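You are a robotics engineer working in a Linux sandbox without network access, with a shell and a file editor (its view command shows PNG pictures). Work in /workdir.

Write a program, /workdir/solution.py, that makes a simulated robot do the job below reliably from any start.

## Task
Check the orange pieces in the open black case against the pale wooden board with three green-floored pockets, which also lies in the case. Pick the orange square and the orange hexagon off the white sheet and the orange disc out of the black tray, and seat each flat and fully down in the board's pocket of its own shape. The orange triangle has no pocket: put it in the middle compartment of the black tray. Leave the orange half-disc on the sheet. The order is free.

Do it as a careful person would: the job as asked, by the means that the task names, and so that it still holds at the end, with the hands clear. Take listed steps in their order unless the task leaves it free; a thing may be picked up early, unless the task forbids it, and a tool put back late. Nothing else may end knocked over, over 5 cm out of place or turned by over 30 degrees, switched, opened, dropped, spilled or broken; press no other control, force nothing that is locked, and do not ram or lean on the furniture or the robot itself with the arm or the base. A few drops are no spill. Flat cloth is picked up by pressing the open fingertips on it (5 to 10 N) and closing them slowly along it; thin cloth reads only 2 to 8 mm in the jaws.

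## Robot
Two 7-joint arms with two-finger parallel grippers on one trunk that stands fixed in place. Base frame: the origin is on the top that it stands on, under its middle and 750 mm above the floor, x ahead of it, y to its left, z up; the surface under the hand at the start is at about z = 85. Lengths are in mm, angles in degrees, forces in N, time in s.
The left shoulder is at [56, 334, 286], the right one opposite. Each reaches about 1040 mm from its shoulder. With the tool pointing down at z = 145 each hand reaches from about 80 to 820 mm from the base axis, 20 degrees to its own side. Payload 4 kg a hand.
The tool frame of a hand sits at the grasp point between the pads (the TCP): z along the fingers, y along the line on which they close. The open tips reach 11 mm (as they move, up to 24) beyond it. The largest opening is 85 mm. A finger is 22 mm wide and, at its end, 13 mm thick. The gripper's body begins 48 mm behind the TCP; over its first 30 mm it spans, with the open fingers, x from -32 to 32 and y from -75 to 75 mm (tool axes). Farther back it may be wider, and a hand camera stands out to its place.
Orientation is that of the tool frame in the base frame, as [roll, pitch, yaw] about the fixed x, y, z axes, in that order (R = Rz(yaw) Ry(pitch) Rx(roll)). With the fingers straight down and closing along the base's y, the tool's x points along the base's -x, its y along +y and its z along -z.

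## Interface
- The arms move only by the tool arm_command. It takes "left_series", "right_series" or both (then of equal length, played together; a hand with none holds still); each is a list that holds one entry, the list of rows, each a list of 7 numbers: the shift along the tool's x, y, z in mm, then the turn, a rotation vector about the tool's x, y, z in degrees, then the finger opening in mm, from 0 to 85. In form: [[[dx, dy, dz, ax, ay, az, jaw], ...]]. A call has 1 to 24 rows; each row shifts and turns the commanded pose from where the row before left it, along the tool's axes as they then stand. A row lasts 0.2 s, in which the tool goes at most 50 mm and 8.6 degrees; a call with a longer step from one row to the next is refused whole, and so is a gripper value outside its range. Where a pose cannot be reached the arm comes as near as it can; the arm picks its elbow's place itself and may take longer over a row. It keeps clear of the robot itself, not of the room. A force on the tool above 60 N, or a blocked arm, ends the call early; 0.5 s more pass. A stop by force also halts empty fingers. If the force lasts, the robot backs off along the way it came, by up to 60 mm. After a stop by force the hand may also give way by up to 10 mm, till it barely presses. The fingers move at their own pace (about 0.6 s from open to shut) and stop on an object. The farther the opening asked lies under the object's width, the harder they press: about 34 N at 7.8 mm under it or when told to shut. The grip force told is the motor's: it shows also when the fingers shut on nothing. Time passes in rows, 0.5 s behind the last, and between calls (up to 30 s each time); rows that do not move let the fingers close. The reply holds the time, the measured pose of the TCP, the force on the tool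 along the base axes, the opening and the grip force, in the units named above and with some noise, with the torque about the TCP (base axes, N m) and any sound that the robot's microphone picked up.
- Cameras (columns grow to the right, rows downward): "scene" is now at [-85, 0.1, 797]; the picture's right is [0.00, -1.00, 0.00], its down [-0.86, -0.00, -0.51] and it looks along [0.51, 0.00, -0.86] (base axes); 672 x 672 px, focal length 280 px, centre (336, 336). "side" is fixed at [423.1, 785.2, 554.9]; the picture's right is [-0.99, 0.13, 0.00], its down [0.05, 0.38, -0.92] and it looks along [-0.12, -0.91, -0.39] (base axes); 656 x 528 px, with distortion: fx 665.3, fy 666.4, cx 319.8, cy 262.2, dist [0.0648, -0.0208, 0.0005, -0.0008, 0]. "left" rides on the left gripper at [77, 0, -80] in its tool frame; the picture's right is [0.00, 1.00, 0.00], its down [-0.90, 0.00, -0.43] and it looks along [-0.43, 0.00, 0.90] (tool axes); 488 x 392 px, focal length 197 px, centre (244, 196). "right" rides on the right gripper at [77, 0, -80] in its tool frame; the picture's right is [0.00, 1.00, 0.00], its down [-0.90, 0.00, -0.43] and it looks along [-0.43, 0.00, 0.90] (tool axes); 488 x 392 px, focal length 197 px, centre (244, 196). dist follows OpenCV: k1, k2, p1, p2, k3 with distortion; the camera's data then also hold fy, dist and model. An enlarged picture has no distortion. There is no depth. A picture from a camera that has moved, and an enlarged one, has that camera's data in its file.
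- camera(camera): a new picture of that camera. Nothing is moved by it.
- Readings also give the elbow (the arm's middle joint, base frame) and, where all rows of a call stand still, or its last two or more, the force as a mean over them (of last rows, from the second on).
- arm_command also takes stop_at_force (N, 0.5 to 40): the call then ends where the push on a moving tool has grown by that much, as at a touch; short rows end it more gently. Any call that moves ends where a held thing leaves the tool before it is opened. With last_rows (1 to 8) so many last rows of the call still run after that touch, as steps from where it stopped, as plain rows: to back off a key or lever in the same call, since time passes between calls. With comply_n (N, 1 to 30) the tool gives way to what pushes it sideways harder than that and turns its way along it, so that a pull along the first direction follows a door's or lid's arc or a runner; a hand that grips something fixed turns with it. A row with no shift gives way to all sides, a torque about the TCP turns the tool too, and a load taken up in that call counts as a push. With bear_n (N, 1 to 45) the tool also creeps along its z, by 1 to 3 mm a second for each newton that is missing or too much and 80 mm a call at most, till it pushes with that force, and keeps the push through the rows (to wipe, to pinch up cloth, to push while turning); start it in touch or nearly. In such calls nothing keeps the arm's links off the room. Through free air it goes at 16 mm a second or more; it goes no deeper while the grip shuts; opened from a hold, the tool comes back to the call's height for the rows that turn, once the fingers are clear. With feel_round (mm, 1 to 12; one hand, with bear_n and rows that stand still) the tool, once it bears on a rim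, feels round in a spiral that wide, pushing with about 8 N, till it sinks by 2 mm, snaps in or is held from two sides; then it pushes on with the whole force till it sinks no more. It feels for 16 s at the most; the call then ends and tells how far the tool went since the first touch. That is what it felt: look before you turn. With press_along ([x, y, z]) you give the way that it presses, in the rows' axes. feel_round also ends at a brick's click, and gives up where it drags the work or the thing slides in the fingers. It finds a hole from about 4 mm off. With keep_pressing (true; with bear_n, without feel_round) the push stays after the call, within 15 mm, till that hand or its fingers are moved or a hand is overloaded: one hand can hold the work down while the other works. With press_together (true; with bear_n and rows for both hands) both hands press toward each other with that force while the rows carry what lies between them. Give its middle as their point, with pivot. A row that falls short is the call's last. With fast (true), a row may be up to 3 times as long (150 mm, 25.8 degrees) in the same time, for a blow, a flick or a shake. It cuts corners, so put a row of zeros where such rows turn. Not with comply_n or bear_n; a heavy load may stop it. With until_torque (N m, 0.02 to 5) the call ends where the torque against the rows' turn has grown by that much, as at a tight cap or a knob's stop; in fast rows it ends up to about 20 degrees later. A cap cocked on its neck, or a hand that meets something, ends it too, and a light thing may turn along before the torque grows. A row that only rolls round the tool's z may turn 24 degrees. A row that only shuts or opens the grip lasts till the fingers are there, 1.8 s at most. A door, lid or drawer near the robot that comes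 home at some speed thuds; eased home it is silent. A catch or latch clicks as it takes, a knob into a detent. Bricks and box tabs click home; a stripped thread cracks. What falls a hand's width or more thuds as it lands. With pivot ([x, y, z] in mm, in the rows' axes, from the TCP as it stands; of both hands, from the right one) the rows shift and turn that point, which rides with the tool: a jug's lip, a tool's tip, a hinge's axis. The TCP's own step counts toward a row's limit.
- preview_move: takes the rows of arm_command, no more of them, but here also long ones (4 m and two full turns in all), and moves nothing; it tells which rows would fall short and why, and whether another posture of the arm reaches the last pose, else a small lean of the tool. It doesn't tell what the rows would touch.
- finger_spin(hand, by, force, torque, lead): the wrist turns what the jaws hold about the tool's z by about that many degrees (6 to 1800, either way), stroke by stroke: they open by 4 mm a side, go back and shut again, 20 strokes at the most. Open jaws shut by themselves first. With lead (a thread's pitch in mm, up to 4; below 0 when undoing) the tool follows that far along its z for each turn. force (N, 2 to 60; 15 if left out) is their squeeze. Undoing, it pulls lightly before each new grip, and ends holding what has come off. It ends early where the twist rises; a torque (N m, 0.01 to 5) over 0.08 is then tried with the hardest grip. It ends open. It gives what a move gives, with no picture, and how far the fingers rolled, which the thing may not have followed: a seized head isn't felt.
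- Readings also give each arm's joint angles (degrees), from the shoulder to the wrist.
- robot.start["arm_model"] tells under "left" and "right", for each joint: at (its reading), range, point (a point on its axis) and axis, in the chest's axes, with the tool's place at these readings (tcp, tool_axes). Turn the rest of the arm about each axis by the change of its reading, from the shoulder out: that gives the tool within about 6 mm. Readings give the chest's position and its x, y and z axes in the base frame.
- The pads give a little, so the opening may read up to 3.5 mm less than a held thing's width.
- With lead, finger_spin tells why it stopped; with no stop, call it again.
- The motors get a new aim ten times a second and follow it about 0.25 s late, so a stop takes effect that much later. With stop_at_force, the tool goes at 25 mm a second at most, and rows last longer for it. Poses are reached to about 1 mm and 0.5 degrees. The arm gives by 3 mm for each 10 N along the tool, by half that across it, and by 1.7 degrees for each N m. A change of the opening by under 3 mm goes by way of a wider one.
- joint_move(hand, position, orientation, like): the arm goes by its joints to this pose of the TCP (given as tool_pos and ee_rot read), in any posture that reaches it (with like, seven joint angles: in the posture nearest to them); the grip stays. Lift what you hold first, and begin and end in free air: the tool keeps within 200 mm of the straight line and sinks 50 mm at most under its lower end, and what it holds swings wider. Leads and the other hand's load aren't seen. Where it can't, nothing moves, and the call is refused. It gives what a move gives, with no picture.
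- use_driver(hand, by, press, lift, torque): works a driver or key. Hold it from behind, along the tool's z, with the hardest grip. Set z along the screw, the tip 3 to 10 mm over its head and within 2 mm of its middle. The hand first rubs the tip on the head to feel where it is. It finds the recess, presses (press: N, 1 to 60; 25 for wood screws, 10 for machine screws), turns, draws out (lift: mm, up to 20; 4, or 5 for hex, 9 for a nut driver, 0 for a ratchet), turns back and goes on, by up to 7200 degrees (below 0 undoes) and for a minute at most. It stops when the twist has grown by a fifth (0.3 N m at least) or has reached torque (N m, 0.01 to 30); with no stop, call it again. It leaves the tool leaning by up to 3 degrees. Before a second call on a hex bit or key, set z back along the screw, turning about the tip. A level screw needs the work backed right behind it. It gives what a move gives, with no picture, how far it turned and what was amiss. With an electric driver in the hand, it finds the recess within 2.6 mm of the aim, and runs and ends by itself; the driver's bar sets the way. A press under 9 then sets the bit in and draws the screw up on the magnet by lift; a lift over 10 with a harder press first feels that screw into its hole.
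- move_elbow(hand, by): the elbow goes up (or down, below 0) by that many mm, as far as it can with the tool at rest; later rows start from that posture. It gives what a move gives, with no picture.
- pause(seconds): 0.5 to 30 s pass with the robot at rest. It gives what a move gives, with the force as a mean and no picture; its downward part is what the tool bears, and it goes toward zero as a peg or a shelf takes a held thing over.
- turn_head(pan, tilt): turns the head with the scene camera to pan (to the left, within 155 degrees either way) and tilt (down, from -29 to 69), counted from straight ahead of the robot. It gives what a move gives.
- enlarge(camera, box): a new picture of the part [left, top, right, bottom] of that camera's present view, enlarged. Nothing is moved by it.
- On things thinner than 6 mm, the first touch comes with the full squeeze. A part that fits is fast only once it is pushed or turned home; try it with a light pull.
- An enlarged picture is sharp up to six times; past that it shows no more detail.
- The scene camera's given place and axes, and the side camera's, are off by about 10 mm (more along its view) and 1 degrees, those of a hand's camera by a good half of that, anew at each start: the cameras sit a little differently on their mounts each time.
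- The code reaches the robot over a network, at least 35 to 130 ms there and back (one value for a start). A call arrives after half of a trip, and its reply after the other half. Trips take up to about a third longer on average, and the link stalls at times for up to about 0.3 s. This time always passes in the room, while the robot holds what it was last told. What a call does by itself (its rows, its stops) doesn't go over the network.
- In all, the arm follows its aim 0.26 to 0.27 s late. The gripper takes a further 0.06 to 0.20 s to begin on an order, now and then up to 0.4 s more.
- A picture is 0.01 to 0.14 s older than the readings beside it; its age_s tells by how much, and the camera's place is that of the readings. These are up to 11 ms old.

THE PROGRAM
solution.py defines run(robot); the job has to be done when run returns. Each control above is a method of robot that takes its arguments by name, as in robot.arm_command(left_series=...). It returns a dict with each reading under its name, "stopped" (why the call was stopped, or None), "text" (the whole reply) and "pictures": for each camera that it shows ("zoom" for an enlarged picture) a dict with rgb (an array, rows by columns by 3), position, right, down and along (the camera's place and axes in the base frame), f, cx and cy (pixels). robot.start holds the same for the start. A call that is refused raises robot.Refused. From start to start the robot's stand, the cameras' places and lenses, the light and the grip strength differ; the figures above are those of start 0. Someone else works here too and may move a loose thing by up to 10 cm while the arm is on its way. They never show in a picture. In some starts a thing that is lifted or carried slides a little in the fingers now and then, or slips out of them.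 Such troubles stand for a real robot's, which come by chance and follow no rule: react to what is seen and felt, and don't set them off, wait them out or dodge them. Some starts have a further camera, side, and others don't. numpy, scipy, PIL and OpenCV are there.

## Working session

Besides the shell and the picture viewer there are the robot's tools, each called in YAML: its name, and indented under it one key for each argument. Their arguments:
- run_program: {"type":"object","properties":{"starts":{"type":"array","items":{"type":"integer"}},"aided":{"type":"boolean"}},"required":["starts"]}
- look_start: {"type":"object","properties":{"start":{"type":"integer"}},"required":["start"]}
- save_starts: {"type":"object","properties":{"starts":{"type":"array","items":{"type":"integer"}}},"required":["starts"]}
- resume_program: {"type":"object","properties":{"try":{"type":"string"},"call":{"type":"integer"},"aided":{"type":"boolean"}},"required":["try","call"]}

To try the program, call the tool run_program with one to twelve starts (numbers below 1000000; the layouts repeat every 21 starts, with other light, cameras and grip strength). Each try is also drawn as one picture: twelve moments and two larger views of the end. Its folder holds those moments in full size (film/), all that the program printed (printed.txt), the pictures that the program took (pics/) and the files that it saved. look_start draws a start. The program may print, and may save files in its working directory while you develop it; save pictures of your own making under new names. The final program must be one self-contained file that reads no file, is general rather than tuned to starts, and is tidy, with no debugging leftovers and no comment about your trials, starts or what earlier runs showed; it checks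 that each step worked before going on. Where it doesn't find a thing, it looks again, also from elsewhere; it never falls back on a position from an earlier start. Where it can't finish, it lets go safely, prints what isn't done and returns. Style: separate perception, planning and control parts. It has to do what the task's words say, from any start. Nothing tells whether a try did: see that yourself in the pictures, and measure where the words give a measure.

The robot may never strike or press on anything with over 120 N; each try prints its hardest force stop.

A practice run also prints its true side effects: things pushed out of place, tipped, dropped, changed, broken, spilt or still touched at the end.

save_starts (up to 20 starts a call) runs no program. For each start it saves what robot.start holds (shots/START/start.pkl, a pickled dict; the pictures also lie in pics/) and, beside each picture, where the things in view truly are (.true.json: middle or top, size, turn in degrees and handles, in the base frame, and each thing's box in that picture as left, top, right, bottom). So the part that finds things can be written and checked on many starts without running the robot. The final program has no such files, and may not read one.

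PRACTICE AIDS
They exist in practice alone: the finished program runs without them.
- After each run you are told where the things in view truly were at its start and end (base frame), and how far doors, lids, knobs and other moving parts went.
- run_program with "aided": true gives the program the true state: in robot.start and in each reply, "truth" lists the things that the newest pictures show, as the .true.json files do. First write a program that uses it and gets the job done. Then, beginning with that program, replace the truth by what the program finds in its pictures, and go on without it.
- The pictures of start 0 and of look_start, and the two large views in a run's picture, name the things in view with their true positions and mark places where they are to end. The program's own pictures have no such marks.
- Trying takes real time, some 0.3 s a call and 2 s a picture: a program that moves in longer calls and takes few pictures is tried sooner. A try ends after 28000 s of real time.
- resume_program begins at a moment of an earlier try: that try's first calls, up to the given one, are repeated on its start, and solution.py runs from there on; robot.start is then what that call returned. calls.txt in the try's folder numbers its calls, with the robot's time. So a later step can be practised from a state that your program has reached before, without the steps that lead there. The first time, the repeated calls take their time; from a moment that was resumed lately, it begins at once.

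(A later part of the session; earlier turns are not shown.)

```bash
cd /workdir && grep -h " cal " runs/012_*/notes.txt | cut -c8-; grep -H "inspected" runs/012_*/notes.txt | cut -c10-90; grep -h "down" runs/012_*/notes.txt | awk '{printf "%s ", $NF} END {print ""}'; sed -n 9,24p runs/012_start10/notes.txt; echo; grep -B3 -A9 "Looking again" runs/012_start13/notes.txt; grep -h " look " runs/012_*/notes.txt | awk '{print $NF}' | sort -n | head -20 | tr '\n' ' '; grep -h " board " runs/012_*/notes.txt | awk '{print $NF}' | sort -n | head -12 | tr '\n' ' '
```

```text
 cal [-4.7  1.1 11.3  0.4 -0.3  0.2 -0. ] [229.4  69.3  94.7] -0.06 [0.9 1.  1.  1.  1.  1. ]
 cal [ 0.6  1.8  0.5  0.2 -0.8  0.3 -0.2] [228.1  20.1  94.4] 0.06 [1.  1.  1.  1.  1.  0.9 1.  1. ]
 cal [-2.7 -1.4  6.8 -0.1 -0.2 -0.1 -0.2] [278.4  21.4  94.7] -0.03 [1. 1. 1. 1. 1. 1. 1. 1.]
 cal [-1.9 -5.2 -5.5  1.1  0.1  0.6 -0.2] [227.6  69.2  94.5] -0.02 [1.  1.  1.  1.  0.9 0.9 1.  1. ]
 cal [-2.9 -2.4 14.9  0.2 -0.2 -0.1 -0. ] [227.7  20.3  95. ] -0.06 [0.6 1.  1.  0.9 1.  1.  1.  0.6]
 cal [ 0.8 -0.2  5.4  0.5  0.4 -0.1 -0. ] [279.5  20.5  94.9] -0.0 [1.  1.  1.  0.9 0.9 0.9 1.  1. ]
 cal [ 0.4 -4.   3.8 -0.3 -0.1 -0.3 -0. ] [227.7  19.5  94.8] 0.02 [1.  1.  1.  0.9 1.  0.9 1.  1. ]
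 cal [ 1.7 -2.1 -4.1 -0.3  0.3  0.1 -0.3] [277.9  19.4  94.6] -0.04 [1. 1. 1. 1. 1. 1. 1. 1.]
start11/notes.txt: 75/21  inspected [460.3  59.5  93.4] 2 ['triangle']
start12/notes.txt: 49/15  inspected [509.9  60.   93.6] 2 ['triangle']
start14/notes.txt:186/48  inspected [229.7  18.3  96.1] 3 ['disc']
start8/notes.txt: 48/15  inspected [459.2  59.3  91.7] 2 ['triangle']
-1.07 -16.99 -1.44 -0.91 -1.21 -14.19 -1.64 -1.04 -0.04 -1.17 -16.27 -1.5 -1.02 -1.17 -16.54 -0.95 -0.92 -0.79 -14.74 -1.64 -0.72 -1.02 -16.39 -1.01 -1.48 -0.8 -14.13 -1.23 -1.8 -1.61 -14.83 -1.45 
 39/11    hexagon [349.1 -10.2  92.7] 0.06 0.0 False
 39/11    half-disc [437.4  26.1  92.7] 126.9 0.0 False
 39/11  GRASP square 237.01 -20 0 10
 43/12     look square [381.   75.   92.7] 57.03 0.07 1.0
 43/12     floor 87.84 88.14 [-1.8 -0.1  1.3]
 43/12     gap 41.2 41.0 [-1.0, -0.4, -0.7] [-1.1 -1.  -0.5]
 50/13     look square [380.6  72.1 104.5] 56.81 0.09 1.0
 53/14     look square [229.7 140.6 106.4] -0.07 0.65 1.0
 54/15  board [228.4  69.8  94.5] -0.04 0.81
Looking again: the square is not in the hand.
 68/17  board [229.5  73.7  94.5] -0.24 0.92
 72/18  sheet [399.1  49.8  88.1] 0.13 1.0
 75/19  tray [567.2  51.8 116.8] 0.48
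 75/19    disc [570.7 118.7  92.8] -0.12 0.0 False
 75/19    hexagon [349.1 -10.1  92.9] 0.05 0.0 False
 75/19    half-disc [437.1  26.   92.7] 126.98 0.0 False

 70/19     look square [227.9 141.3  95.9] -0.15 0.02 1.0
 70/19  GRASP hexagon 330.14 -20 0 10
 78/20     look hexagon [349.3 -10.1  92.8] 0.14 0.0 0.0
Looking again: the hexagon is not where it was expected.
 87/22  board [228.7  69.9  94.5] 0.01 0.89
 91/23  sheet [399.3  49.8  88. ] 0.17 1.0
 94/24  tray [567.2  51.6 116.8] 0.48
 94/24    hexagon [396.7  54.4  92.7] 56.57 0.0 False
 94/24    triangle [459.3 109.7  92.7] 90.03 0.0 False
 94/24    disc [570.7 118.7  92.8] -1.49 0.0 False
 94/24    half-disc [437.3  25.9  92.7] 127.04 0.0 False
 94/24    square [228.3 140.7  95.8] -0.04 0.0 True
 94/24  GRASP hexagon 206.57 -20 0 10
0.0 0.0 0.69 0.71 0.72 0.74 0.74 0.77 0.78 0.78 0.79 0.81 0.83 0.83 0.83 0.84 0.84 0.84 0.85 0.85 0.42 0.43 0.46 0.48 0.51 0.51 0.55 0.61 0.63 0.65 0.67 0.72 
```

```bash
cd /workdir && wc -l src/*.py && cat dev/build.sh && cat src/a_geometry.py
```

```text
  264 src/a_geometry.py
  401 src/b_perception.py
  556 src/c_planning.py
  125 src/d_control.py
  360 src/e_job.py
 1706 total
#!/bin/sh
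cd /workdir; cat src/[a-e]_*.py > final.py; if [ "$1" = final ]; then cp final.py solution.py; else cat final.py dev/hook.py $1 > solution.py; fi; python3 -c "import solution"
"""Sort the orange pieces of a vision-trainer case with the left arm.

The square, the hexagon and the disc go into the pockets of the wooden board, the triangle goes
into the middle compartment of the tray, and the half-disc stays on the sheet.

The parts of the program: geometry, the equipment's dimensions, perception, planning, control,
and the job that ties them together. Lengths are in mm, angles in degrees, forces in N.
"""
import heapq
import itertools
from dataclasses import dataclass, field, replace

import cv2
import numpy as np
from scipy.spatial.transform import Rotation

# ==================================================================================================
# Geometry
# ==================================================================================================

UP = np.array([0.0, 0.0, 1.0])


def rotation(vector):
    """The matrix of a rotation vector."""
    return cv2.Rodrigues(np.radians(np.array(vector, float)))[0]


def rotation_vector(matrix):
    return Rotation.from_matrix(matrix).as_rotvec(degrees=True)


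def direction(angle):
    """The level unit vector at this angle from the x axis."""
    return np.array([np.cos(np.radians(angle)), np.sin(np.radians(angle)), 0.0])


def wrap(angle, period=360.0):
    return (angle + period / 2) % period - period / 2


def level_distance(a, b):
    return float(np.hypot(a[0] - b[0], a[1] - b[1]))


class Pose:
    """A frame: its origin and its axes (as columns) in the parent frame."""

    def __init__(self, at, axes=np.eye(3)):
        self.at = np.array(at, float)
        self.axes = np.array(axes, float)

    @classmethod
    def level(cls, at, yaw=0.0):
        return cls(at, rotation(UP * yaw))

    @property
    def yaw(self):
        return float(np.degrees(np.arctan2(self.axes[1, 0], self.axes[0, 0])))

    @property
    def tilt(self):
        return float(np.degrees(np.arccos(np.clip(abs(self.axes[2, 2]), 0, 1))))

    def place(self, points):
        return np.asarray(points, float) @ self.axes.T + self.at

    def local(self, points):
        return (np.asarray(points, float) - self.at) @ self.axes

    def inverse(self):
        return Pose(-self.at @ self.axes, self.axes.T)

    def nudged(self, change):
        """Shifted by change[:3] and turned about its origin by change[3:6], in the parent's axes."""
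        return Pose(self.at + change[:3], rotation(change[3:6]) @ self.axes)

    def __matmul__(self, other):
        return Pose(self.place(other.at), self.axes @ other.axes)


class Outline:
    """A convex polygon, given by its corners in anticlockwise order."""

    def __init__(self, corners):
        self.corners = np.array(corners, float)
        self.sides = np.roll(self.corners, -1, axis=0) - self.corners
        self.lengths = np.linalg.norm(self.sides, axis=1)
        self.normals = self.sides[:, ::-1] * [1, -1] / self.lengths[:, None]
        self.offsets = (self.normals * self.corners).sum(axis=1)
        self.radius = float(np.linalg.norm(self.corners, axis=1).max())

    @classmethod
    def regular(cls, count, apothem):
        """A regular polygon with one side facing along x."""
        angles = (np.arange(count) + 0.5) * 2 * np.pi / count
        return cls(np.c_[np.cos(angles), np.sin(angles)] * apothem / np.cos(np.pi / count))

    @classmethod
    def box(cls, x0, x1, y0, y1):
        return cls([(x0, y0), (x1, y0), (x1, y1), (x0, y1)])

    @classmethod
    def rectangle(cls, length, width):
        return cls.box(-length / 2, length / 2, -width / 2, width / 2)

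    @classmethod
    def half_round(cls, radius):
        angles = np.linspace(-np.pi / 2, np.pi / 2, 25)
        return cls(np.c_[np.cos(angles) - 0.5, np.sin(angles)] * radius)

    def shifted(self, x, y):
        return Outline(self.corners + [x, y])

    def frame(self, margin):
        """The corners (z = 0) of a box round the outline."""
        low, high = self.corners.min(axis=0) - margin, self.corners.max(axis=0) + margin
        return np.array([(x, y, 0) for x in (low[0], high[0]) for y in (low[1], high[1])])

    def distance(self, points):
        """Signed distance of points from the outline, negative inside."""
        return (points[..., :2] @ self.normals.T - self.offsets).max(axis=-1)

    def ring(self, z=0.0):
        """The corners as points at this height."""
        return np.c_[self.corners, np.full(len(self.corners), z)]

    def rim(self, spacing):
        """Points along the outline (z = 0) with their outward normals, clear of sharp corners."""
        points, normals = [], []
        for corner, side, length, normal in zip(self.corners, self.sides, self.lengths, self.normals):
            count = max(1, round((length - 6) / spacing))
            margin = 3 / length if count > 1 else 0.5
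            for share in np.linspace(margin, 1 - margin, count):
                points.append([*(corner + share * side), 0])
                normals.append([*normal, 0])
        return np.array(points), np.array(normals)


@dataclass
class Prism:
    """A solid: an outline drawn out from z = low to z = high in its own frame."""
    pose: Pose
    outline: Outline
    low: float
    high: float

    @classmethod
    def rod(cls, start, end, radius):
        span = np.subtract(end, start)
        length = np.linalg.norm(span)
        axes = Rotation.align_vectors([span / length], [UP])[0].as_matrix()
        return cls(Pose(start, axes), Outline.regular(12, radius), 0.0, length)

    def carried_by(self, frame):
        return replace(self, pose=frame @ self.pose)

    def distance(self, points):
        local = self.pose.local(points)
        across = self.outline.distance(local)
        along = np.maximum(self.low - local[..., 2], local[..., 2] - self.high)
        outside = np.hypot(np.maximum(across, 0), np.maximum(along, 0))
        return outside + np.minimum(np.maximum(across, along), 0)


# ==================================================================================================
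# The equipment: shapes and sizes. Where each thing lies comes from the pictures.
# ==================================================================================================

@dataclass(frozen=True)
class Kind:
    """A kind of piece. It looks the same after a turn by `period` (0: after any turn)."""
    name: str
    outline: Outline = field(compare=False)
    period: float
    pocket: Outline = field(default=None, compare=False)
    pocket_y: float = 0.0


SQUARE = Kind("square", Outline.regular(4, 20.5), 90, Outline.regular(4, 22.45), 70)
DISC = Kind("disc", Outline.regular(48, 20.5), 0, Outline.regular(48, 22.4), 0)
HEXAGON = Kind("hexagon", Outline.regular(6, 19.0), 60, Outline.regular(6, 20.8), -70)
TRIANGLE = Kind("triangle", Outline.regular(3, 10.55), 120)
HALF_DISC = Kind("half-disc", Outline.half_round(21.5), 360)
KINDS = (SQUARE, HEXAGON, DISC, TRIANGLE, HALF_DISC)
TO_MOVE = (SQUARE, HEXAGON, TRIANGLE, DISC)
THICKNESS = 5.0

# The frame of a piece, the board, the sheet or the tray lies in the middle of its top.
DECK_Z = 85.0
SHEET, SHEET_HEIGHT = Outline.rectangle(235, 230), 3.0
BOARD, BOARD_HEIGHT, POCKET_DEPTH = Outline.rectangle(80, 210), 9.7, 3.7
POCKETS = {kind: kind.pocket.shifted(0, kind.pocket_y) for kind in KINDS if kind.pocket}
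TRAY, TRAY_HEIGHT, TRAY_DEPTH = Outline.rectangle(94, 224), 32.0, 29.0
COMPARTMENTS = [Outline.rectangle(88, 71.4).shifted(0, y) for y in (-73.8, 0, 73.8)]
TRAY_WALLS = ([Outline.rectangle(3, 224).shifted(x, 0) for x in (-45.5, 45.5)]
              + [Outline.rectangle(94, 2.6).shifted(0, y) for y in (-110.7, -36.9, 36.9, 110.7)])


def _upright(outline, low, high):
    return Prism(Pose((0, 0, 0)), outline, low, high)


def _column(x, y, radius, low, high):
    return _upright(Outline.regular(16, radius).shifted(x, y), low, high)


# The fixed parts of the case, in the frame of the sheet.
CASE_INSIDE = Outline.box(-214, 221, -190, 360)
BEHIND_SHEET = Outline.box(115, 221, -190, 145)                       # where the tray has room
_CABLE = [(60, -25, 429), (60, -31, 404), (50, -47, 346), (44, -57, 322), (36, -80, 292),
          (28, -112, 263), (5, -140, 230)]
TALL_PARTS = [
    _column(0, 0, 46, 393, 410),                                      # ring light
    _column(0, 0, 16, 385, 393),                                      # lens
    _upright(Outline.box(-30, 60, -28, 28), 410, 500),                # camera
    _upright(Outline.box(-15, 15, -150, 0), 394, 480),                # its brackets
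    _column(0, -150, 25, -3, 480),                                    # post, with foot and clamp
    _column(22, -173, 25, 250, 330),                                  # dimmer
    *(Prism.rod(a, b, 4) for a, b in zip(_CABLE, _CABLE[1:])),        # the camera's cable
    Prism(Pose((230, 0, 19), rotation((0, 14, 0))), Outline.box(8, 80, -195, 365), -20, 450),  # lid
    *(Prism(Pose((230, 0, 19), rotation((0, 14, 0))), Outline.box(0, 80, *span), low, 450)
      for span, low in (((-195, -170), -20), ((340, 365), -20), ((-195, 365), 425))),  # its rim
]
LOW_PARTS = [
    _upright(Outline.box(-235, -214, -205, 375), -90, 20),            # walls
    _upright(Outline.box(221, 250, -205, 375), -90, 31),
    _upright(Outline.box(-235, 250, -205, -188), -90, 20),
    _upright(Outline.box(-235, 250, 358, 375), -90, 20),
    _upright(Outline.box(90, 192, 143, 295), -3, 36),                 # controller and its plug
    _upright(Outline.box(-50, 60, 250, 400), -3, 45),                 # leads
    _column(-161, -146, 20, -3, 30),                                  # stop button
    _upright(Outline.box(10, 221, -190, -128), -3, 45),               # cables of the post
]

PAD_HALF_WIDTH, FINGER_THICKNESS = 11.0, 13.5
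TIP_COUNT = 30


def tip_reach(gap):
    """How far the fingertips reach beyond the TCP."""
    return float(np.interp(gap, [0, 32.5, 41.2, 48.4, 55, 70.5, 85.5],
                           [23.9, 23.3, 22.3, 21.2, 19.85, 16.25, 10.7]))


def tip_depth(gap, lean):
    """How far the lowest corner of the fingertips lies below the TCP."""
    lean = np.radians(lean)
    return tip_reach(gap) * np.cos(lean) + PAD_HALF_WIDTH * abs(np.sin(lean))


def finger_points(gap):
    """Points on the fingers, in the tool's frame; the first TIP_COUNT lie on their ends."""
    sections = [(0, (0, 0.5, 1)), (9, (0, 1)), (19, (0, 1)), (29, (0, 1.2)), (40, (0, 1, 2)),
                (52, (1, 2.4)), (75, (2.4,))]
    return np.array([(x, side * (gap / 2 + out * FINGER_THICKNESS), tip_reach(gap) - back)
                     for back, outs in sections for out in outs for side in (-1, 1)
                     for x in np.linspace(-PAD_HALF_WIDTH, PAD_HALF_WIDTH, 5)])


# The hand above the fingers, with its cameras, as balls (x, y, z, radius) in the tool's frame.
HAND_BALLS = np.array([*((0, 0, z, 46) for z in range(-95, -290, -35)), (0, -35, -75, 30),
                       (0, 35, -75, 30), (85, 0, -88, 24), (-50, 0, -100, 26), (62, -20, -165, 32),
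                       (62, 20, -165, 32)], float)
```

```bash
cd /workdir && cat src/b_perception.py
```

```text
# ==================================================================================================
# Perception
# ==================================================================================================

GAMMA = 1.8
EDGE_NOISE, EDGE_TOLERANCE = 0.5, 0.45
FLAT, FLAT_ALLOWANCE = 0.3, 0.08


def _hue_and_saturation(rgb):
    hsv = cv2.cvtColor(rgb, cv2.COLOR_RGB2HSV)
    return hsv[..., 0], hsv[..., 1], hsv[..., 2]


def is_orange(rgb):
    hue, saturation, value = _hue_and_saturation(rgb)
    return (hue > 15) & (hue < 50) & (saturation > 0.66) & (value > 45)


def is_wood(rgb):
    hue, saturation, value = _hue_and_saturation(rgb)
    return (hue > 20) & (hue < 62) & (saturation > 0.17) & (saturation < 0.66) & (value > 55)


def is_white(rgb):
    _, _, value = _hue_and_saturation(rgb)
    return (value > 0.55 * np.percentile(value, 95)) & ~is_wood(rgb)


class Picture:
    """A picture with its camera. `mount` corrects the camera's place, axes and focal length."""

    def __init__(self, shot, mount=np.zeros(7)):
        self.light = cv2.GaussianBlur((shot["rgb"] / np.float32(255)) ** GAMMA, (0, 0), 0.6)
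        given = Pose(shot["position"], np.array([shot["right"], shot["down"], shot["along"]]).T)
        self.camera = given @ Pose(mount[:3], rotation(mount[3:6]))
        self.focal = shot["f"] * (1 + mount[6] / 100)
        self.centre = np.array([shot["cx"], shot["cy"]]) - 0.5
        self.size = np.array(self.light.shape[1::-1])
        self.covered = np.zeros(self.light.shape[:2], np.uint8)

    def cover(self, points):
        """Marks the convex body with these corners as being in the way."""
        cv2.fillConvexPoly(self.covered, cv2.convexHull(np.round(self.pixels(points)).astype(np.int32)), 1)

    def pixels(self, points):
        local = self.camera.local(points)
        return self.centre + self.focal * local[..., :2] / np.maximum(local[..., 2:], 1e-3)

    def seen_at_height(self, point, z):
        """Where the line of sight to a point passes this height."""
        line = point - self.camera.at
        return self.camera.at + line * (z - self.camera.at[2]) / line[2]

    def pixel_size(self, point):
        return float(np.linalg.norm(point - self.camera.at) / self.focal)

    def shows(self, points):
        pixels = self.pixels(points)
        return ((pixels >= 0) & (pixels <= self.size - 1)).all(axis=-1)

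    def shows_freely(self, points):
        columns, rows = np.clip(self.pixels(points), 0, self.size - 1).round().astype(int).T
        return self.shows(points) & (self.covered[rows, columns] == 0)

    def colours(self, points):
        """The colours at a 2-D array of points."""
        pixels = np.clip(self.pixels(points), -9, 9999).astype(np.float32)
        return 255 * cv2.remap(self.light, pixels, None, cv2.INTER_LINEAR) ** (1 / GAMMA)


class PlanView:
    """A picture redrawn true to scale on the xy plane of a frame, out to `reach` from its origin."""

    def __init__(self, picture, plane, reach, step):
        ticks = np.arange(-round(reach / step), round(reach / step) + 1) * step
        self.plane, self.step = plane, step
        self.points = plane.place(np.dstack([*np.meshgrid(ticks, ticks), np.zeros((len(ticks),) * 2)]))
        self.rgb = picture.colours(self.points)
        self.seen = picture.shows(self.points)

    def _best_fit(self, evidence, stencil, distance, radius, yaws):
        """The pose in the plane at which a stencil, drawn from a shape's signed distance, scores highest."""
        half = int(radius / self.step) + 1
        evidence = np.atleast_3d(evidence) * self.seen[..., None]
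        evidence = np.pad(evidence.astype(np.float32), [(half, half), (half, half), (0, 0)])
        ticks = np.arange(-half, half + 1) * self.step
        grid = np.stack(np.meshgrid(ticks, ticks), -1)
        best = (None, -np.inf)
        for yaw in yaws:
            weights = stencil(distance(grid @ rotation(UP * yaw)[:2, :2])).astype(np.float32)
            _, score, _, (column, row) = cv2.minMaxLoc(cv2.matchTemplate(evidence, weights, cv2.TM_CCORR))
            if score > best[1]:
                best = (Pose(self.points[row, column], self.plane.axes @ rotation(UP * yaw)), score)
        return best

    def match_colour(self, colour, distance, radius, bands, yaws):
        """Where a shape has this colour in a band inside its edge and lacks it in a band outside.

        Gives the pose and a score, which is 1 for a perfect fit.
        """
        def stencil(depth):
            inner, outer = (depth <= 0) & (depth > -bands[0]), (depth > 0) & (depth < bands[1])
            return (inner / inner.sum() - outer / outer.sum()) / 2

        return self._best_fit(2.0 * colour(self.rgb) - 1, stencil, distance, radius + bands[1], yaws)

    def match_shade(self, distance, radius, yaws):
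        """Where it gets lighter, however faintly, on leaving a shape. Gives the pose and a score."""
        shade = np.log(cv2.GaussianBlur(self.rgb.mean(axis=2), (0, 0), 0.8) + 8)
        rise = np.dstack(np.gradient(shade, self.step))
        rise /= np.linalg.norm(rise, axis=2, keepdims=True) + 0.04

        def stencil(depth):
            band = np.exp(-(depth / self.step) ** 2)
            return np.dstack(np.gradient(depth, self.step)) * (band / band.sum())[..., None]

        return self._best_fit(rise, stencil, distance, radius + 3, yaws)


@dataclass
class Face:
    """The flat top of a thing: its edges, its colour, and how deep its sides of that colour are."""
    points: np.ndarray
    normals: np.ndarray
    distance: callable
    colour: callable
    channel: tuple
    depth: float = 0.0


def _board_distance(points):
    pockets = np.min([pocket.distance(points) for pocket in POCKETS.values()], axis=0)
    return np.maximum(BOARD.distance(points), -pockets)


def _compartment_distance(points):
    return np.min([compartment.distance(points) for compartment in COMPARTMENTS], axis=0)


def _board_face():
    points, normals = zip(*(pocket.rim(4) for pocket in POCKETS.values()))
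    return Face(np.vstack(points), -np.vstack(normals), _board_distance, is_wood, (1, 0, 0))


BOARD_FACE = _board_face()
SHEET_FACE = Face(*SHEET.rim(8), SHEET.distance, is_white, (0, 0, 1))
PIECE_FACES = {kind: Face(*kind.outline.rim(2), kind.outline.distance, is_orange, (1, 0, -1), THICKNESS)
               for kind in KINDS}


def find_edges(picture, face, pose, reach):
    """Pixels at which the face ends, sought within `reach` of where `pose` puts its edges."""
    sight = pose.local(picture.camera.at) - face.points
    side_widths = np.clip(face.depth * (sight * face.normals).sum(axis=1) / sight[:, 2], 0, 8)
    step = min(reach / 15, picture.pixel_size(pose.at) / 2)
    width = int(max(2.5 * picture.pixel_size(pose.at), 0.5) / step)  # a fall takes a few pixels
    steps = np.arange(-reach - 1, reach + 0.5 + side_widths.max(), step)
    tracks = pose.place(face.points[:, None] + face.normals[:, None] * steps[:, None])
    colours = picture.colours(tracks)
    profile = cv2.blur(colours ** GAMMA @ np.float32(face.channel), (3, 1))
    earlier = profile[:, np.maximum(np.arange(len(steps)) - width, 0)]
    fallen = (profile < 0.78 ** GAMMA * earlier) & (steps < reach + 0.5 + side_widths[:, None])
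    first = fallen.argmax(axis=1)
    usable = (picture.shows(tracks).all(axis=1) & picture.shows_freely(pose.place(face.points))
              & (first > 2) & face.colour(colours[:, :4].mean(axis=1, keepdims=True))[:, 0])
    near = np.abs(np.arange(1, len(steps)) - first[:, None]) <= width
    fall = (np.maximum(-np.diff(profile, axis=1), 0) ** 2 * near)[usable]
    middles = (tracks[usable, 1:] + tracks[usable, :-1]) / 2
    return picture.pixels((middles * fall[..., None]).sum(axis=1) / fall.sum(axis=1, keepdims=True))


def edge_errors(camera, rays, face, pose, bias=0.0):
    """How far from the face's edge each ray (in the camera's axes) passes. Where a side shows,
    the edge that was found may be the side's upper or its lower one."""
    origin, rays = pose.local(camera.at), rays @ camera.axes.T @ pose.axes
    upper = face.distance(origin - rays * origin[2] / rays[:, 2:]) - bias
    if not face.depth:
        return upper
    lower = face.distance(origin - rays * (origin[2] + face.depth) / rays[:, 2:]) - bias
    return np.where((lower < upper) & (np.abs(lower) < np.abs(upper)), lower, upper)


def _rays(picture, pixels, zoom=1.0):
    return np.c_[(pixels - picture.centre) / (picture.focal * zoom), np.ones(len(pixels))]


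def adjust(errors, values, spread, scale, rounds=6):
    """Values that make the errors small, heedless of errors far beyond `scale`, and that stay
    within about `spread` of zero where the errors say little."""
    for _ in range(rounds):
        now = errors(values)
        slopes = np.array([errors(values + step) - now for step in np.diag(spread) / 1000]).T * 1000
        weights = 1 / (1 + (now / scale) ** 2) ** 2 / EDGE_NOISE ** 2
        normal = slopes.T * weights @ slopes + np.eye(len(values))
        values = values - spread * np.linalg.solve(normal, slopes.T * weights @ now + values / spread)
    return values


def fit_face(pictures, face, pose, height=1.0, tilt=0.05, reaches=(4, 2, 1)):
    """Refine a face's pose on its edges; its height and tilt are known to about the given amounts.

    Gives the pose and, as its support, the share of the edges that agree with it.
    """
    spread = np.array([20, 20, height, tilt, tilt, 20, 0.3])
    pixel = [p.pixel_size(pose.at) for p in pictures]
    change, support = np.zeros(7), 0.0
    for reach in reaches:
        rays = [_rays(p, find_edges(p, face, pose.nudged(change), reach)) for p in pictures]
        if sum(map(len, rays)) < 12:
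            return pose, 0.0

        def errors(trial):
            """The last value allows for blur, which moves all edges in or out by part of a pixel."""
            moved = pose.nudged(trial)
            return np.concatenate([edge_errors(p.camera, r, face, moved, trial[6] * size)
                                   for p, r, size in zip(pictures, rays, pixel)])

        change = adjust(errors, change, spread, 0.6 * reach)
        in_view = [max(p.shows_freely(pose.nudged(change).place(face.points)).mean(), 0.55) for p in pictures]
        support = np.sum(np.abs(errors(change)) < EDGE_TOLERANCE) / (len(face.points) * sum(in_view))
    return pose.nudged(change), float(support)


def find_sheet(picture, near, reach):
    """The white sheet's rough pose on the level of `near`, or None. Its frame is also that of the case."""
    view = PlanView(picture, Pose(near), reach + SHEET.radius, 3.0)
    pose, score = view.match_colour(is_white, SHEET.distance, SHEET.radius, (20, 12), np.arange(-44, 45, 2))
    return pose if score > 0.5 else None


def find_board(picture, near, reach):
    """The board's rough pose on the level of `near`, from its colour and its pockets, or None."""
    view = PlanView(picture, Pose(near), reach + BOARD.radius, 3.0)
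    pose, score = view.match_colour(is_wood, BOARD.distance, BOARD.radius, (14, 8), np.arange(-90, 90, 4))
    if score < 0.35:
        return None
    yaws = np.add.outer([0, 180], np.arange(-3, 4, 1.5)).ravel()
    view = PlanView(picture, pose, BOARD.radius + 10, 1.5)
    return view.match_colour(is_wood, _board_distance, BOARD.radius, (5, 5), yaws)[0]


def find_tray(picture, near, reach):
    """The tray's pose, from its rim, which is lighter than the walls below it, or None."""
    view = PlanView(picture, near, reach + TRAY.radius, 1.2)
    pose, _ = view.match_shade(_compartment_distance, TRAY.radius, np.arange(-15, 16))
    view = PlanView(picture, pose, TRAY.radius, 0.7)
    pose, score = view.match_shade(_compartment_distance, TRAY.radius, np.arange(-2, 3) / 3)
    return pose if score > 0.45 and picture.shows(pose.place(TRAY.ring())).all() else None


def orange_patches(picture, near, reach):
    """The orange patches of a piece's size on the level of `near`: their middles and half widths."""
    view = PlanView(picture, Pose(near), reach, 1.5)
    _, _, stats, middles = cv2.connectedComponentsWithStats(is_orange(view.rgb).astype(np.uint8))
    return [(view.points[round(row), round(column)], max(width, height) * view.step / 2)
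            for (_, _, width, height, area), (column, row) in zip(stats[1:], middles[1:])
            if 120 < area * view.step ** 2 < 6000]


def _match_piece(picture, kind, plane, reach):
    view = PlanView(picture, plane, reach, 0.8)
    return view.match_colour(is_orange, kind.outline.distance, kind.outline.radius, (6, 3),
                             np.arange(0, kind.period or 1, 6))


def refit_piece(picture, kind, pose, height, tilt):
    """A piece that should be at about this pose, from one picture: its pose and its support.

    One picture tells little of height and tilt, so they are given up only on clear evidence.
    """
    kept, free = (fit_face([picture], PIECE_FACES[kind], pose, *spread, (5, 3, 2, 1))
                  for spread in ((height, tilt), (2, 10)))
    return free if free[1] > kept[1] + 0.15 else kept


def fit_piece(pictures, kind, pose, resting_height):
    """A piece's pose and its support, from the pictures that show it well.

    It is taken to lie flat on what is under it, unless another pose fits its edges clearly better.
    """
    face = PIECE_FACES[kind]
    good = [p for p in pictures if p.shows_freely(pose.place(face.points)).mean() > 0.9
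            and fit_face([p], face, pose, 2, 3)[1] > 0.55]
    if not good:
        return pose, 0.0
    free, support = fit_face(good, face, pose, 5, 8 if len(good) > 1 else 3, (4, 3, 2, 1))
    flat = fit_face(good, face, Pose.level(good[0].seen_at_height(free.at, resting_height(free.at)), free.yaw), 0.15)
    return flat if flat[1] > support - FLAT_ALLOWANCE else (free, support)


def find_pieces(pictures, near, reach, resting_height):
    """The pieces that lie about level, as {kind: pose}, and the patches that none of them explains."""
    fits, patches = [], []
    for picture in pictures[::-1]:
        for middle, size in orange_patches(picture, near, reach):
            patches.append(middle)
            sure = {kind: pose for support, kind, pose in fits if support > 0.85}
            if size < 28 and any(level_distance(middle, pose.at) < 8 for pose in sure.values()):
                continue
            for kind in (kind for kind in KINDS if kind not in sure):
                pose, score = _match_piece(picture, kind, Pose(middle), size + 12)
                if score > 0.4:
                    pose, support = fit_piece(pictures, kind, pose, resting_height)
                    fits.append((support, kind, pose))
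    pieces = {}
    for support, kind, pose in sorted(fits, key=lambda fit: -fit[0]):
        if support > 0.6 and all(level_distance(pose.at, other.at) > 14 for other in pieces.values()):
            pieces.setdefault(kind, pose)
    return pieces, [middle for middle in patches
                    if all(level_distance(middle, pose.at) > 14 for pose in pieces.values())]


def find_leaning_piece(pictures, kind, near):
    """A piece at any tilt, from two or more pictures of the patch at `near`: its pose and support."""
    crossings, sums = np.zeros((3, 3)), np.zeros(3)
    for picture in pictures:
        patches = orange_patches(picture, near, 60)
        if patches:
            line = min((middle for middle, _ in patches), key=lambda m: level_distance(m, near)) - picture.camera.at
            across = np.eye(3) - np.outer(line, line) / (line @ line)
            crossings, sums = crossings + across, sums + across @ picture.camera.at
    middle = np.linalg.solve(crossings + 1e-4 * np.eye(3), sums + 1e-4 * near)
    planes = [Pose(middle, rotation(direction(axis) * tilt))
              for tilt in (12, 25, 40, 55, 70) for axis in range(0, 360, 30)]
    matches = [[_match_piece(picture, kind, plane, 34) for picture in pictures] for plane in planes]
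    matches.sort(key=lambda pair: -sum(score for _, score in pair))
    fits = [fit_face(pictures, PIECE_FACES[kind], max(pair, key=lambda match: match[1])[0], 8, 15, (5, 4, 3, 2, 1))
            for pair in matches[:8]]
    return max(fits, key=lambda fit: fit[1])


def calibrate(shots, board):
    """Adjust the hand camera's mount and the board's pose until all pictures agree on the pockets.

    Gives the mount, the board's pose and each picture's share of agreeing edges.
    """
    given = [Picture(shot) for shot in shots]
    fits = [fit_face([picture], BOARD_FACE, find_board(picture, board.at, 40) or board, 20, 3, (5, 3, 1.5))
            for picture in given]
    if sum(support > 0.4 for _, support in fits) < 3:
        return np.zeros(7), board, [0.0] * len(shots)
    edges = [find_edges(picture, BOARD_FACE, pose, 1.5) for picture, (pose, _) in zip(given, fits)]
    marks = BOARD.rim(100)[0]

    def rough_errors(trial):
        mount, pose = Pose(trial[:3], rotation(trial[3:6])), board.nudged(trial[7:])
        return np.concatenate([(p.camera @ mount).local(pose.place(marks)) - p.camera.local(seen.place(marks))
                               for p, (seen, support) in zip(given, fits) if support > 0.4]).ravel()

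    def errors(trial):
        mount, pose = Pose(trial[:3], rotation(trial[3:6])), board.nudged(trial[7:])
        return [edge_errors(p.camera @ mount, _rays(p, pixels, 1 + trial[6] / 100), BOARD_FACE, pose)
                for p, pixels in zip(given, edges)]

    spread, values = np.array([10, 10, 10, 2, 2, 2, 0.3, 50, 50, 4, 0.03, 0.03, 20]), np.zeros(13)
    for scale in (100, 5):
        values = adjust(rough_errors, values, spread, scale, 3)
    for scale in (2, 0.6):
        values = adjust(lambda trial: np.concatenate(errors(trial)), values, spread, scale, 4)
    supports = [np.sum(np.abs(e) < EDGE_TOLERANCE) / len(BOARD_FACE.points) for e in errors(values)]
    return values[:7], board.nudged(values[7:]), supports


def reading_offset(shots, tools):
    """By how much the hand camera's given places lie off the frame of the tool's readings."""
    terms = np.vstack([np.c_[tool.axes, np.eye(3)] for tool in tools] + [[0, 0, 0, 0, 0, 0.5]])
    spans = [shot["position"] - tool.at for shot, tool in zip(shots, tools)]
    return np.linalg.lstsq(terms, np.concatenate([*spans, [0]]), rcond=None)[0][3:]


class Cameras:
    """Takes pictures, and corrects those of the hand camera."""

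    def __init__(self, robot, tool):
        self.robot = robot
        self.whole = Picture(robot.start["pictures"]["left"])
        self.in_tool = tool.inverse() @ self.whole.camera
        self.mount, self.offset = np.zeros(7), np.zeros(3)

    def scene(self):
        return Picture(self.robot.camera(camera="scene")["pictures"]["scene"])

    def hand_shot(self, tool, points):
        """What the hand camera sees of these points, as large as they fit."""
        self.whole.camera = tool @ self.in_tool @ Pose(self.mount[:3], rotation(self.mount[3:6]))
        pixels, size = np.clip(self.whole.pixels(points), 0, self.whole.size), self.whole.size
        extent = size * np.clip(np.max(np.ptp(pixels, axis=0) / size), 1 / 6, 1)
        corner = np.clip((pixels.min(axis=0) + pixels.max(axis=0) - extent) / 2, 0, size - extent)
        box = [int(round(edge)) for edge in (*corner, *(corner + extent))]
        return self.robot.enlarge(camera="left", box=box)["pictures"]["zoom"]

    def corrected(self, shot, tool, gap):
        """A hand camera's shot as a picture in which the fingers are marked."""
        picture = Picture({**shot, "position": shot["position"] - self.offset}, self.mount)
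        fingers = finger_points(gap - 2)
        for side in (-1, 1):
            picture.cover(tool.place(fingers[fingers[:, 1] * side > 0]))
        return picture
```

```bash
cd /workdir && sed -n 1,300p src/c_planning.py
```

```text
# ==================================================================================================
# Planning
# ==================================================================================================

class Trouble(Exception):
    """A step did not work out; the job looks again and decides anew."""


@dataclass(frozen=True)
class Aim:
    """A pose of the tool. `heading` is where its camera side faces; with a positive `lean` the
    wrist leans to that side. The fingers close along a level line."""
    at: np.ndarray
    heading: float
    lean: float = 0.0

    @classmethod
    def of(cls, pose):
        heading = np.degrees(np.arctan2(pose.axes[0, 1], -pose.axes[1, 1]))
        return cls(pose.at, 280 + wrap(heading - 280), -np.degrees(np.arcsin(pose.axes[2, 0])))

    @property
    def pose(self):
        axes = rotation(UP * self.heading) @ np.diag([1, -1, -1]) @ rotation((0, -self.lean, 0))
        return Pose(self.at, axes)

    def shifted(self, by):
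        return replace(self, at=self.at + by)

    def at_height(self, z):
        return replace(self, at=np.array([*self.at[:2], z]))

    def towards(self, other, share):
        return Aim(self.at + (other.at - self.at) * share,
                   self.heading + (other.heading - self.heading) * share,
                   self.lean + (other.lean - self.lean) * share)

    def steps_to(self, other, shift, turn):
        """Even steps to the other aim, none longer than `shift` or turning more than `turn`."""
        count = max(np.linalg.norm(other.at - self.at) / shift,
                    np.hypot(other.heading - self.heading, other.lean - self.lean) / turn)
        return [self.towards(other, share) for share in np.linspace(0, 1, int(count) + 2)[1:]]


class Arm:
    """An arm's kinematics, and its links as balls."""
    SHOULDER, ELBOW, WRIST = 1, 3, 5

    def __init__(self, start, hand):
        model = start["arm_model"][hand]
        chest = Pose(start["chest position"], np.transpose(start["chest axes"]))
        self.zero = np.array(model["at"])
        self.range = np.array(model["range"])
        self.points = chest.place(model["point"])
        axes = np.array(model["axis"]) @ chest.axes.T
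        self.axes = axes / np.linalg.norm(axes, axis=1, keepdims=True)
        self.tool = chest @ Pose(model["tcp"], np.transpose(model["tool_axes"]))

    def frames(self, joints):
        """The tool's pose, and a point and the axis of each joint."""
        turned, shift, points, axes = np.eye(3), np.zeros(3), [], []
        for point, axis, angle in zip(self.points, self.axes, joints - self.zero):
            points.append(turned @ point + shift)
            axes.append(turned @ axis)
            turned = turned @ rotation(axis * angle)
            shift = points[-1] - turned @ point
        return Pose(shift, turned) @ self.tool, np.array(points), np.array(axes)

    def _swivel(self, points):
        """How far the elbow is swung from straight up to the left, and which way it swings on."""
        line = points[self.WRIST] - points[self.SHOULDER]
        line /= np.linalg.norm(line)
        left = np.cross(UP, line)
        left /= np.linalg.norm(left)
        elbow = points[self.ELBOW] - points[self.SHOULDER]
        swing = np.cross(elbow, line)
        return np.degrees(np.arctan2(elbow @ left, elbow @ np.cross(line, left))), swing / (swing @ swing)

    def swivel(self, joints):
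        return self._swivel(self.frames(joints)[1])[0]

    def solve(self, joints, target, swivel=None, rounds=2):
        """The nearest joint angles that reach a nearby pose, if given with this swing of the elbow."""
        for _ in range(rounds):
            tool, points, axes = self.frames(joints)
            jacobian = np.r_[np.cross(axes, tool.at - points).T / 300, axes.T]
            error = np.r_[(target.at - tool.at) / 300, cv2.Rodrigues(target.axes @ tool.axes.T)[0][:, 0]]
            if swivel is not None:
                angle, swing = self._swivel(points)
                row = np.cross(axes, points[self.ELBOW] - points) @ swing * (np.arange(7) < self.ELBOW)
                jacobian, error = np.r_[jacobian, [row]], np.r_[error, np.radians(swivel - angle)]
            damped = jacobian @ jacobian.T + 1e-5 * np.eye(len(error))
            joints = joints + np.clip(np.degrees(jacobian.T @ np.linalg.solve(damped, error)), -25, 25)
        return joints

    def follow(self, joints, aims, swivel=None):
        """The postures that the arm takes as the tool passes through the aims."""
        postures = []
        for aim in aims:
            joints = self.solve(joints, aim.pose, swivel)
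            postures.append(joints)
        return postures

    def leeway(self, postures):
        """The least angle left to a joint's limit."""
        return float(min(np.min(postures - self.range[:, 0]), np.min(self.range[:, 1] - postures)))

    def balls(self, postures):
        """The centres of the balls in each posture, and their radii."""
        shares, centres = np.linspace(0, 1, 9)[:, None], []
        for joints in postures:
            tool, points, _ = self.frames(joints)
            shoulder, elbow, wrist = points[[self.SHOULDER, self.ELBOW, self.WRIST]]
            centres.append(np.r_[(shoulder + elbow)[None] / 2, elbow + shares * (wrist - elbow),
                                 tool.place(HAND_BALLS[:, :3])])
        return np.array(centres), np.r_[60, 68, 60, 52, 48, 48, 48, 50, 55, 62, HAND_BALLS[:, 3]]


@dataclass
class Scene:
    """Where things were last seen."""
    sheet: Pose
    board: Pose = None
    tray: Pose = None
    pieces: dict = field(default_factory=dict)

    def solids(self, without=None):
        """Everything that the robot must keep clear of."""
        solids = [part.carried_by(self.sheet) for part in TALL_PARTS + LOW_PARTS]
        solids.append(Prism(self.sheet, SHEET, -SHEET_HEIGHT, 0))
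        solids.append(Prism(self.sheet, CASE_INSIDE, -90, -SHEET_HEIGHT))
        solids.append(Prism(self.sheet, Outline.rectangle(3000, 3000), -200, -80))
        if self.board:
            solids.append(Prism(self.board, BOARD, -BOARD_HEIGHT, 0))
        if self.tray:
            solids += [Prism(self.tray, wall, -TRAY_HEIGHT, 0) for wall in TRAY_WALLS]
        else:
            solids.append(Prism(self.sheet, BEHIND_SHEET, -3, TRAY_HEIGHT))
        return solids + [Prism(pose, kind.outline, -THICKNESS, 0)
                         for kind, pose in self.pieces.items() if kind != without]

    def surface(self, points, margin=0.0):
        """The height of the deck, the sheet, the board's top or the tray's floor under each point."""
        heights = np.full(np.shape(points)[:-1], self.sheet.at[2] - SHEET_HEIGHT)
        for pose, outline, depth in (self.sheet, SHEET, 0), (self.tray, TRAY, TRAY_DEPTH), (self.board, BOARD, 0):
            if pose:
                heights = np.where(outline.distance(pose.local(points)) < margin, pose.at[2] - depth, heights)
        return heights

    def resting_height(self, point):
        """The height of the top of a piece that lies flat, and right down, at this point."""
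        in_pocket = any(pocket.distance(self.board.local(point)) < 0 for pocket in POCKETS.values())
        return float(self.surface(point)) + THICKNESS - POCKET_DEPTH * in_pocket

    def overhang(self, kind, pose):
        """How far a piece reaches beyond the pocket or compartment that it belongs in."""
        frame, outline = (self.board, POCKETS[kind]) if kind.pocket else (self.tray, COMPARTMENTS[1])
        return float(outline.distance(frame.local(pose.place(kind.outline.ring()))).max())

    def in_place(self, kind):
        """Whether a piece was last seen where it belongs, and right down."""
        pose = self.pieces.get(kind)
        if pose is None:
            return False
        if not kind.pocket:
            return self.overhang(kind, pose) < 1.5 and pose.at[2] < self.tray.at[2] - 8
        height = pose.at[2] - THICKNESS - (self.board.at[2] - POCKET_DEPTH)
        return self.overhang(kind, pose) < 0.7 and pose.tilt < 3 and height < 1.3

    def goal(self, kind):
        if kind.pocket:
            return Spot(self.board @ Pose((0, kind.pocket_y, 0)), kind.period)
        return Spot(self.tray @ Pose(-UP * TRAY_DEPTH))


@dataclass
class Spot:
    """Where a piece is to be brought down. With a period, its turn has to match the pose's."""
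    pose: Pose
    period: float = 0.0


def clearance(solids, points, radii=0.0, enough=60.0):
    """The least distance, up to `enough`, between the solids and one or more sets of points or balls."""
    points = points.reshape(-1, *points.shape[-2:])
    middles = points.mean(axis=1)
    extent = np.max(np.linalg.norm(points - middles[:, None], axis=2) + radii)
    for solid in solids:
        close = solid.distance(middles) - extent < enough
        if close.any():
            enough = min(enough, float(np.min(solid.distance(points[close]) - radii)))
    return enough


def nearby(solids, point, reach):
    return [solid for solid in solids if solid.distance(point) < reach]


@dataclass
class Load:
    """A piece in the hand: its pose in the tool's frame."""
    kind: Kind
    pose: Pose

    def points(self):
        corners = self.kind.outline.corners
        corners = np.r_[corners, (corners + np.roll(corners, 1, axis=0)) / 2][::1 + len(corners) // 12]
        return self.pose.place(np.c_[corners, np.full(len(corners), -THICKNESS)])


@dataclass
class Grasp:
    """A way to take a piece. The fingers come down `offset` beside its middle, with `spare` room."""
    kind: Kind
    piece: Pose
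    heading: float
    lean: float
    offset: float = 0.0
    spare: float = 10.0

    def __post_init__(self):
        corners = self.piece.place(self.kind.outline.ring())
        along = (corners - self.piece.at) @ direction(self.heading - 90)
        self.width, self.middle = float(np.ptp(along)), (along.max() + along.min()) / 2
        self.opening = self.width + self.spare
        sides = along < along.min() + 1.5, along > along.max() - 1.5
        self.top = min(corners[side, 2].mean() for side in sides)

    def moved_to(self, piece):
        turn = wrap(piece.yaw - self.piece.yaw, self.kind.period) if self.kind.period else 0.0
        return replace(self, piece=piece, heading=self.heading + turn)

    def aim(self, level):
        """The tool's aim at which the shut fingertips reach down to this level."""
        lean = np.radians(self.lean)
        # Leaning pads hold with their low corner, so the piece's middle goes near that corner.
        inset = min(PAD_HALF_WIDTH, 1.5 / max(abs(np.tan(lean)), 1e-6))
        hold = np.sign(lean) * (PAD_HALF_WIDTH - inset) * np.cos(lean) - tip_reach(self.width) * np.sin(lean)
        at = self.piece.at + direction(self.heading - 90) * (self.middle + self.offset) - direction(self.heading) * hold
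        return Aim(np.array([*at[:2], level + tip_depth(self.width, self.lean)]), self.heading, self.lean)


TIP_LIFT, RELEASE = 0.8, 8.0
LEANS = (0, -10, 10, -15, 15, -20, 20, -25)
SWIVEL = 80.0
HEADINGS = (160.0, 375.0)
ARM_MARGIN, TIP_MARGIN, JOINT_MARGIN = 15.0, 3.0, 6.0
STATIONS = [(-20, 160), (140, 130), (-130, 140), (-175, 20), (-175, -70), (60, 200)]  # round the sheet
SEARCH_LIMIT = 150
LEAST_BEND = 5.0  # of the shoulder: when it is straight, two joints share an axis and their angles are loose
EASY_POSTURE = np.array([-30.0, 70.0, -95.0, 110.0, 70.0, 85.0, 95.0])


class Planner:
    """Chooses grasps and routes that keep the whole arm clear of the scene."""

    def __init__(self, arm, scene):
        self.arm = arm
        self.scene = scene

    def rest(self):
        """An aim high over the bare deck beside the sheet, where the arm has room to turn."""
        return Aim(self.scene.sheet.place((-10, 190, 180)), 230, -12)

    def posture(self, aim):
        """The joint angles for an aim with the elbow swung out, or None if it is out of reach."""
        start = Aim.of(self.arm.frames(EASY_POSTURE)[0])
        joints = self.arm.follow(EASY_POSTURE, start.steps_to(aim, 90, 30) + [aim], SWIVEL)[-1]
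        reached = np.linalg.norm(self.arm.frames(joints)[0].at - aim.at) < 1
        return joints if reached and self.arm.leeway(joints) > JOINT_MARGIN + 3 else None

    def arm_room(self, postures, solids):
        return clearance(solids, *self.arm.balls(postures))

    def aim_room(self, aim, solids):
        joints = self.posture(aim)
        return -np.inf if joints is None else self.arm_room([joints], solids)

    @staticmethod
    def tip_points(gap, load):
        return np.r_[finger_points(gap), load.points()] if load else finger_points(gap)

    def hover(self, aim, gap, load=None, room=TIP_MARGIN + 3, without=None):
        """The lowest aim straight above this one at which fingers and load are clear of all."""
        solids = nearby(self.scene.solids(without), aim.at, 130)
        points = aim.pose.place(self.tip_points(gap, load))
        rise = next((z for z in range(0, 120, 2) if clearance(solids, points + UP * z) >= room), 120)
        return aim.shifted(UP * rise)

    def viewpoints(self, point, views):
        """Aims with room from which the hand camera sees the point. A view is a heading, a lean
        and the point's place in the tool's frame."""
        solids = self.scene.solids()
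        for heading, lean, in_tool in views:
            aim = Aim(point - Aim(np.zeros(3), heading, lean).pose.place(in_tool), heading, lean)
            if self.aim_room(aim, solids) > 2 * ARM_MARGIN:
                yield aim
```

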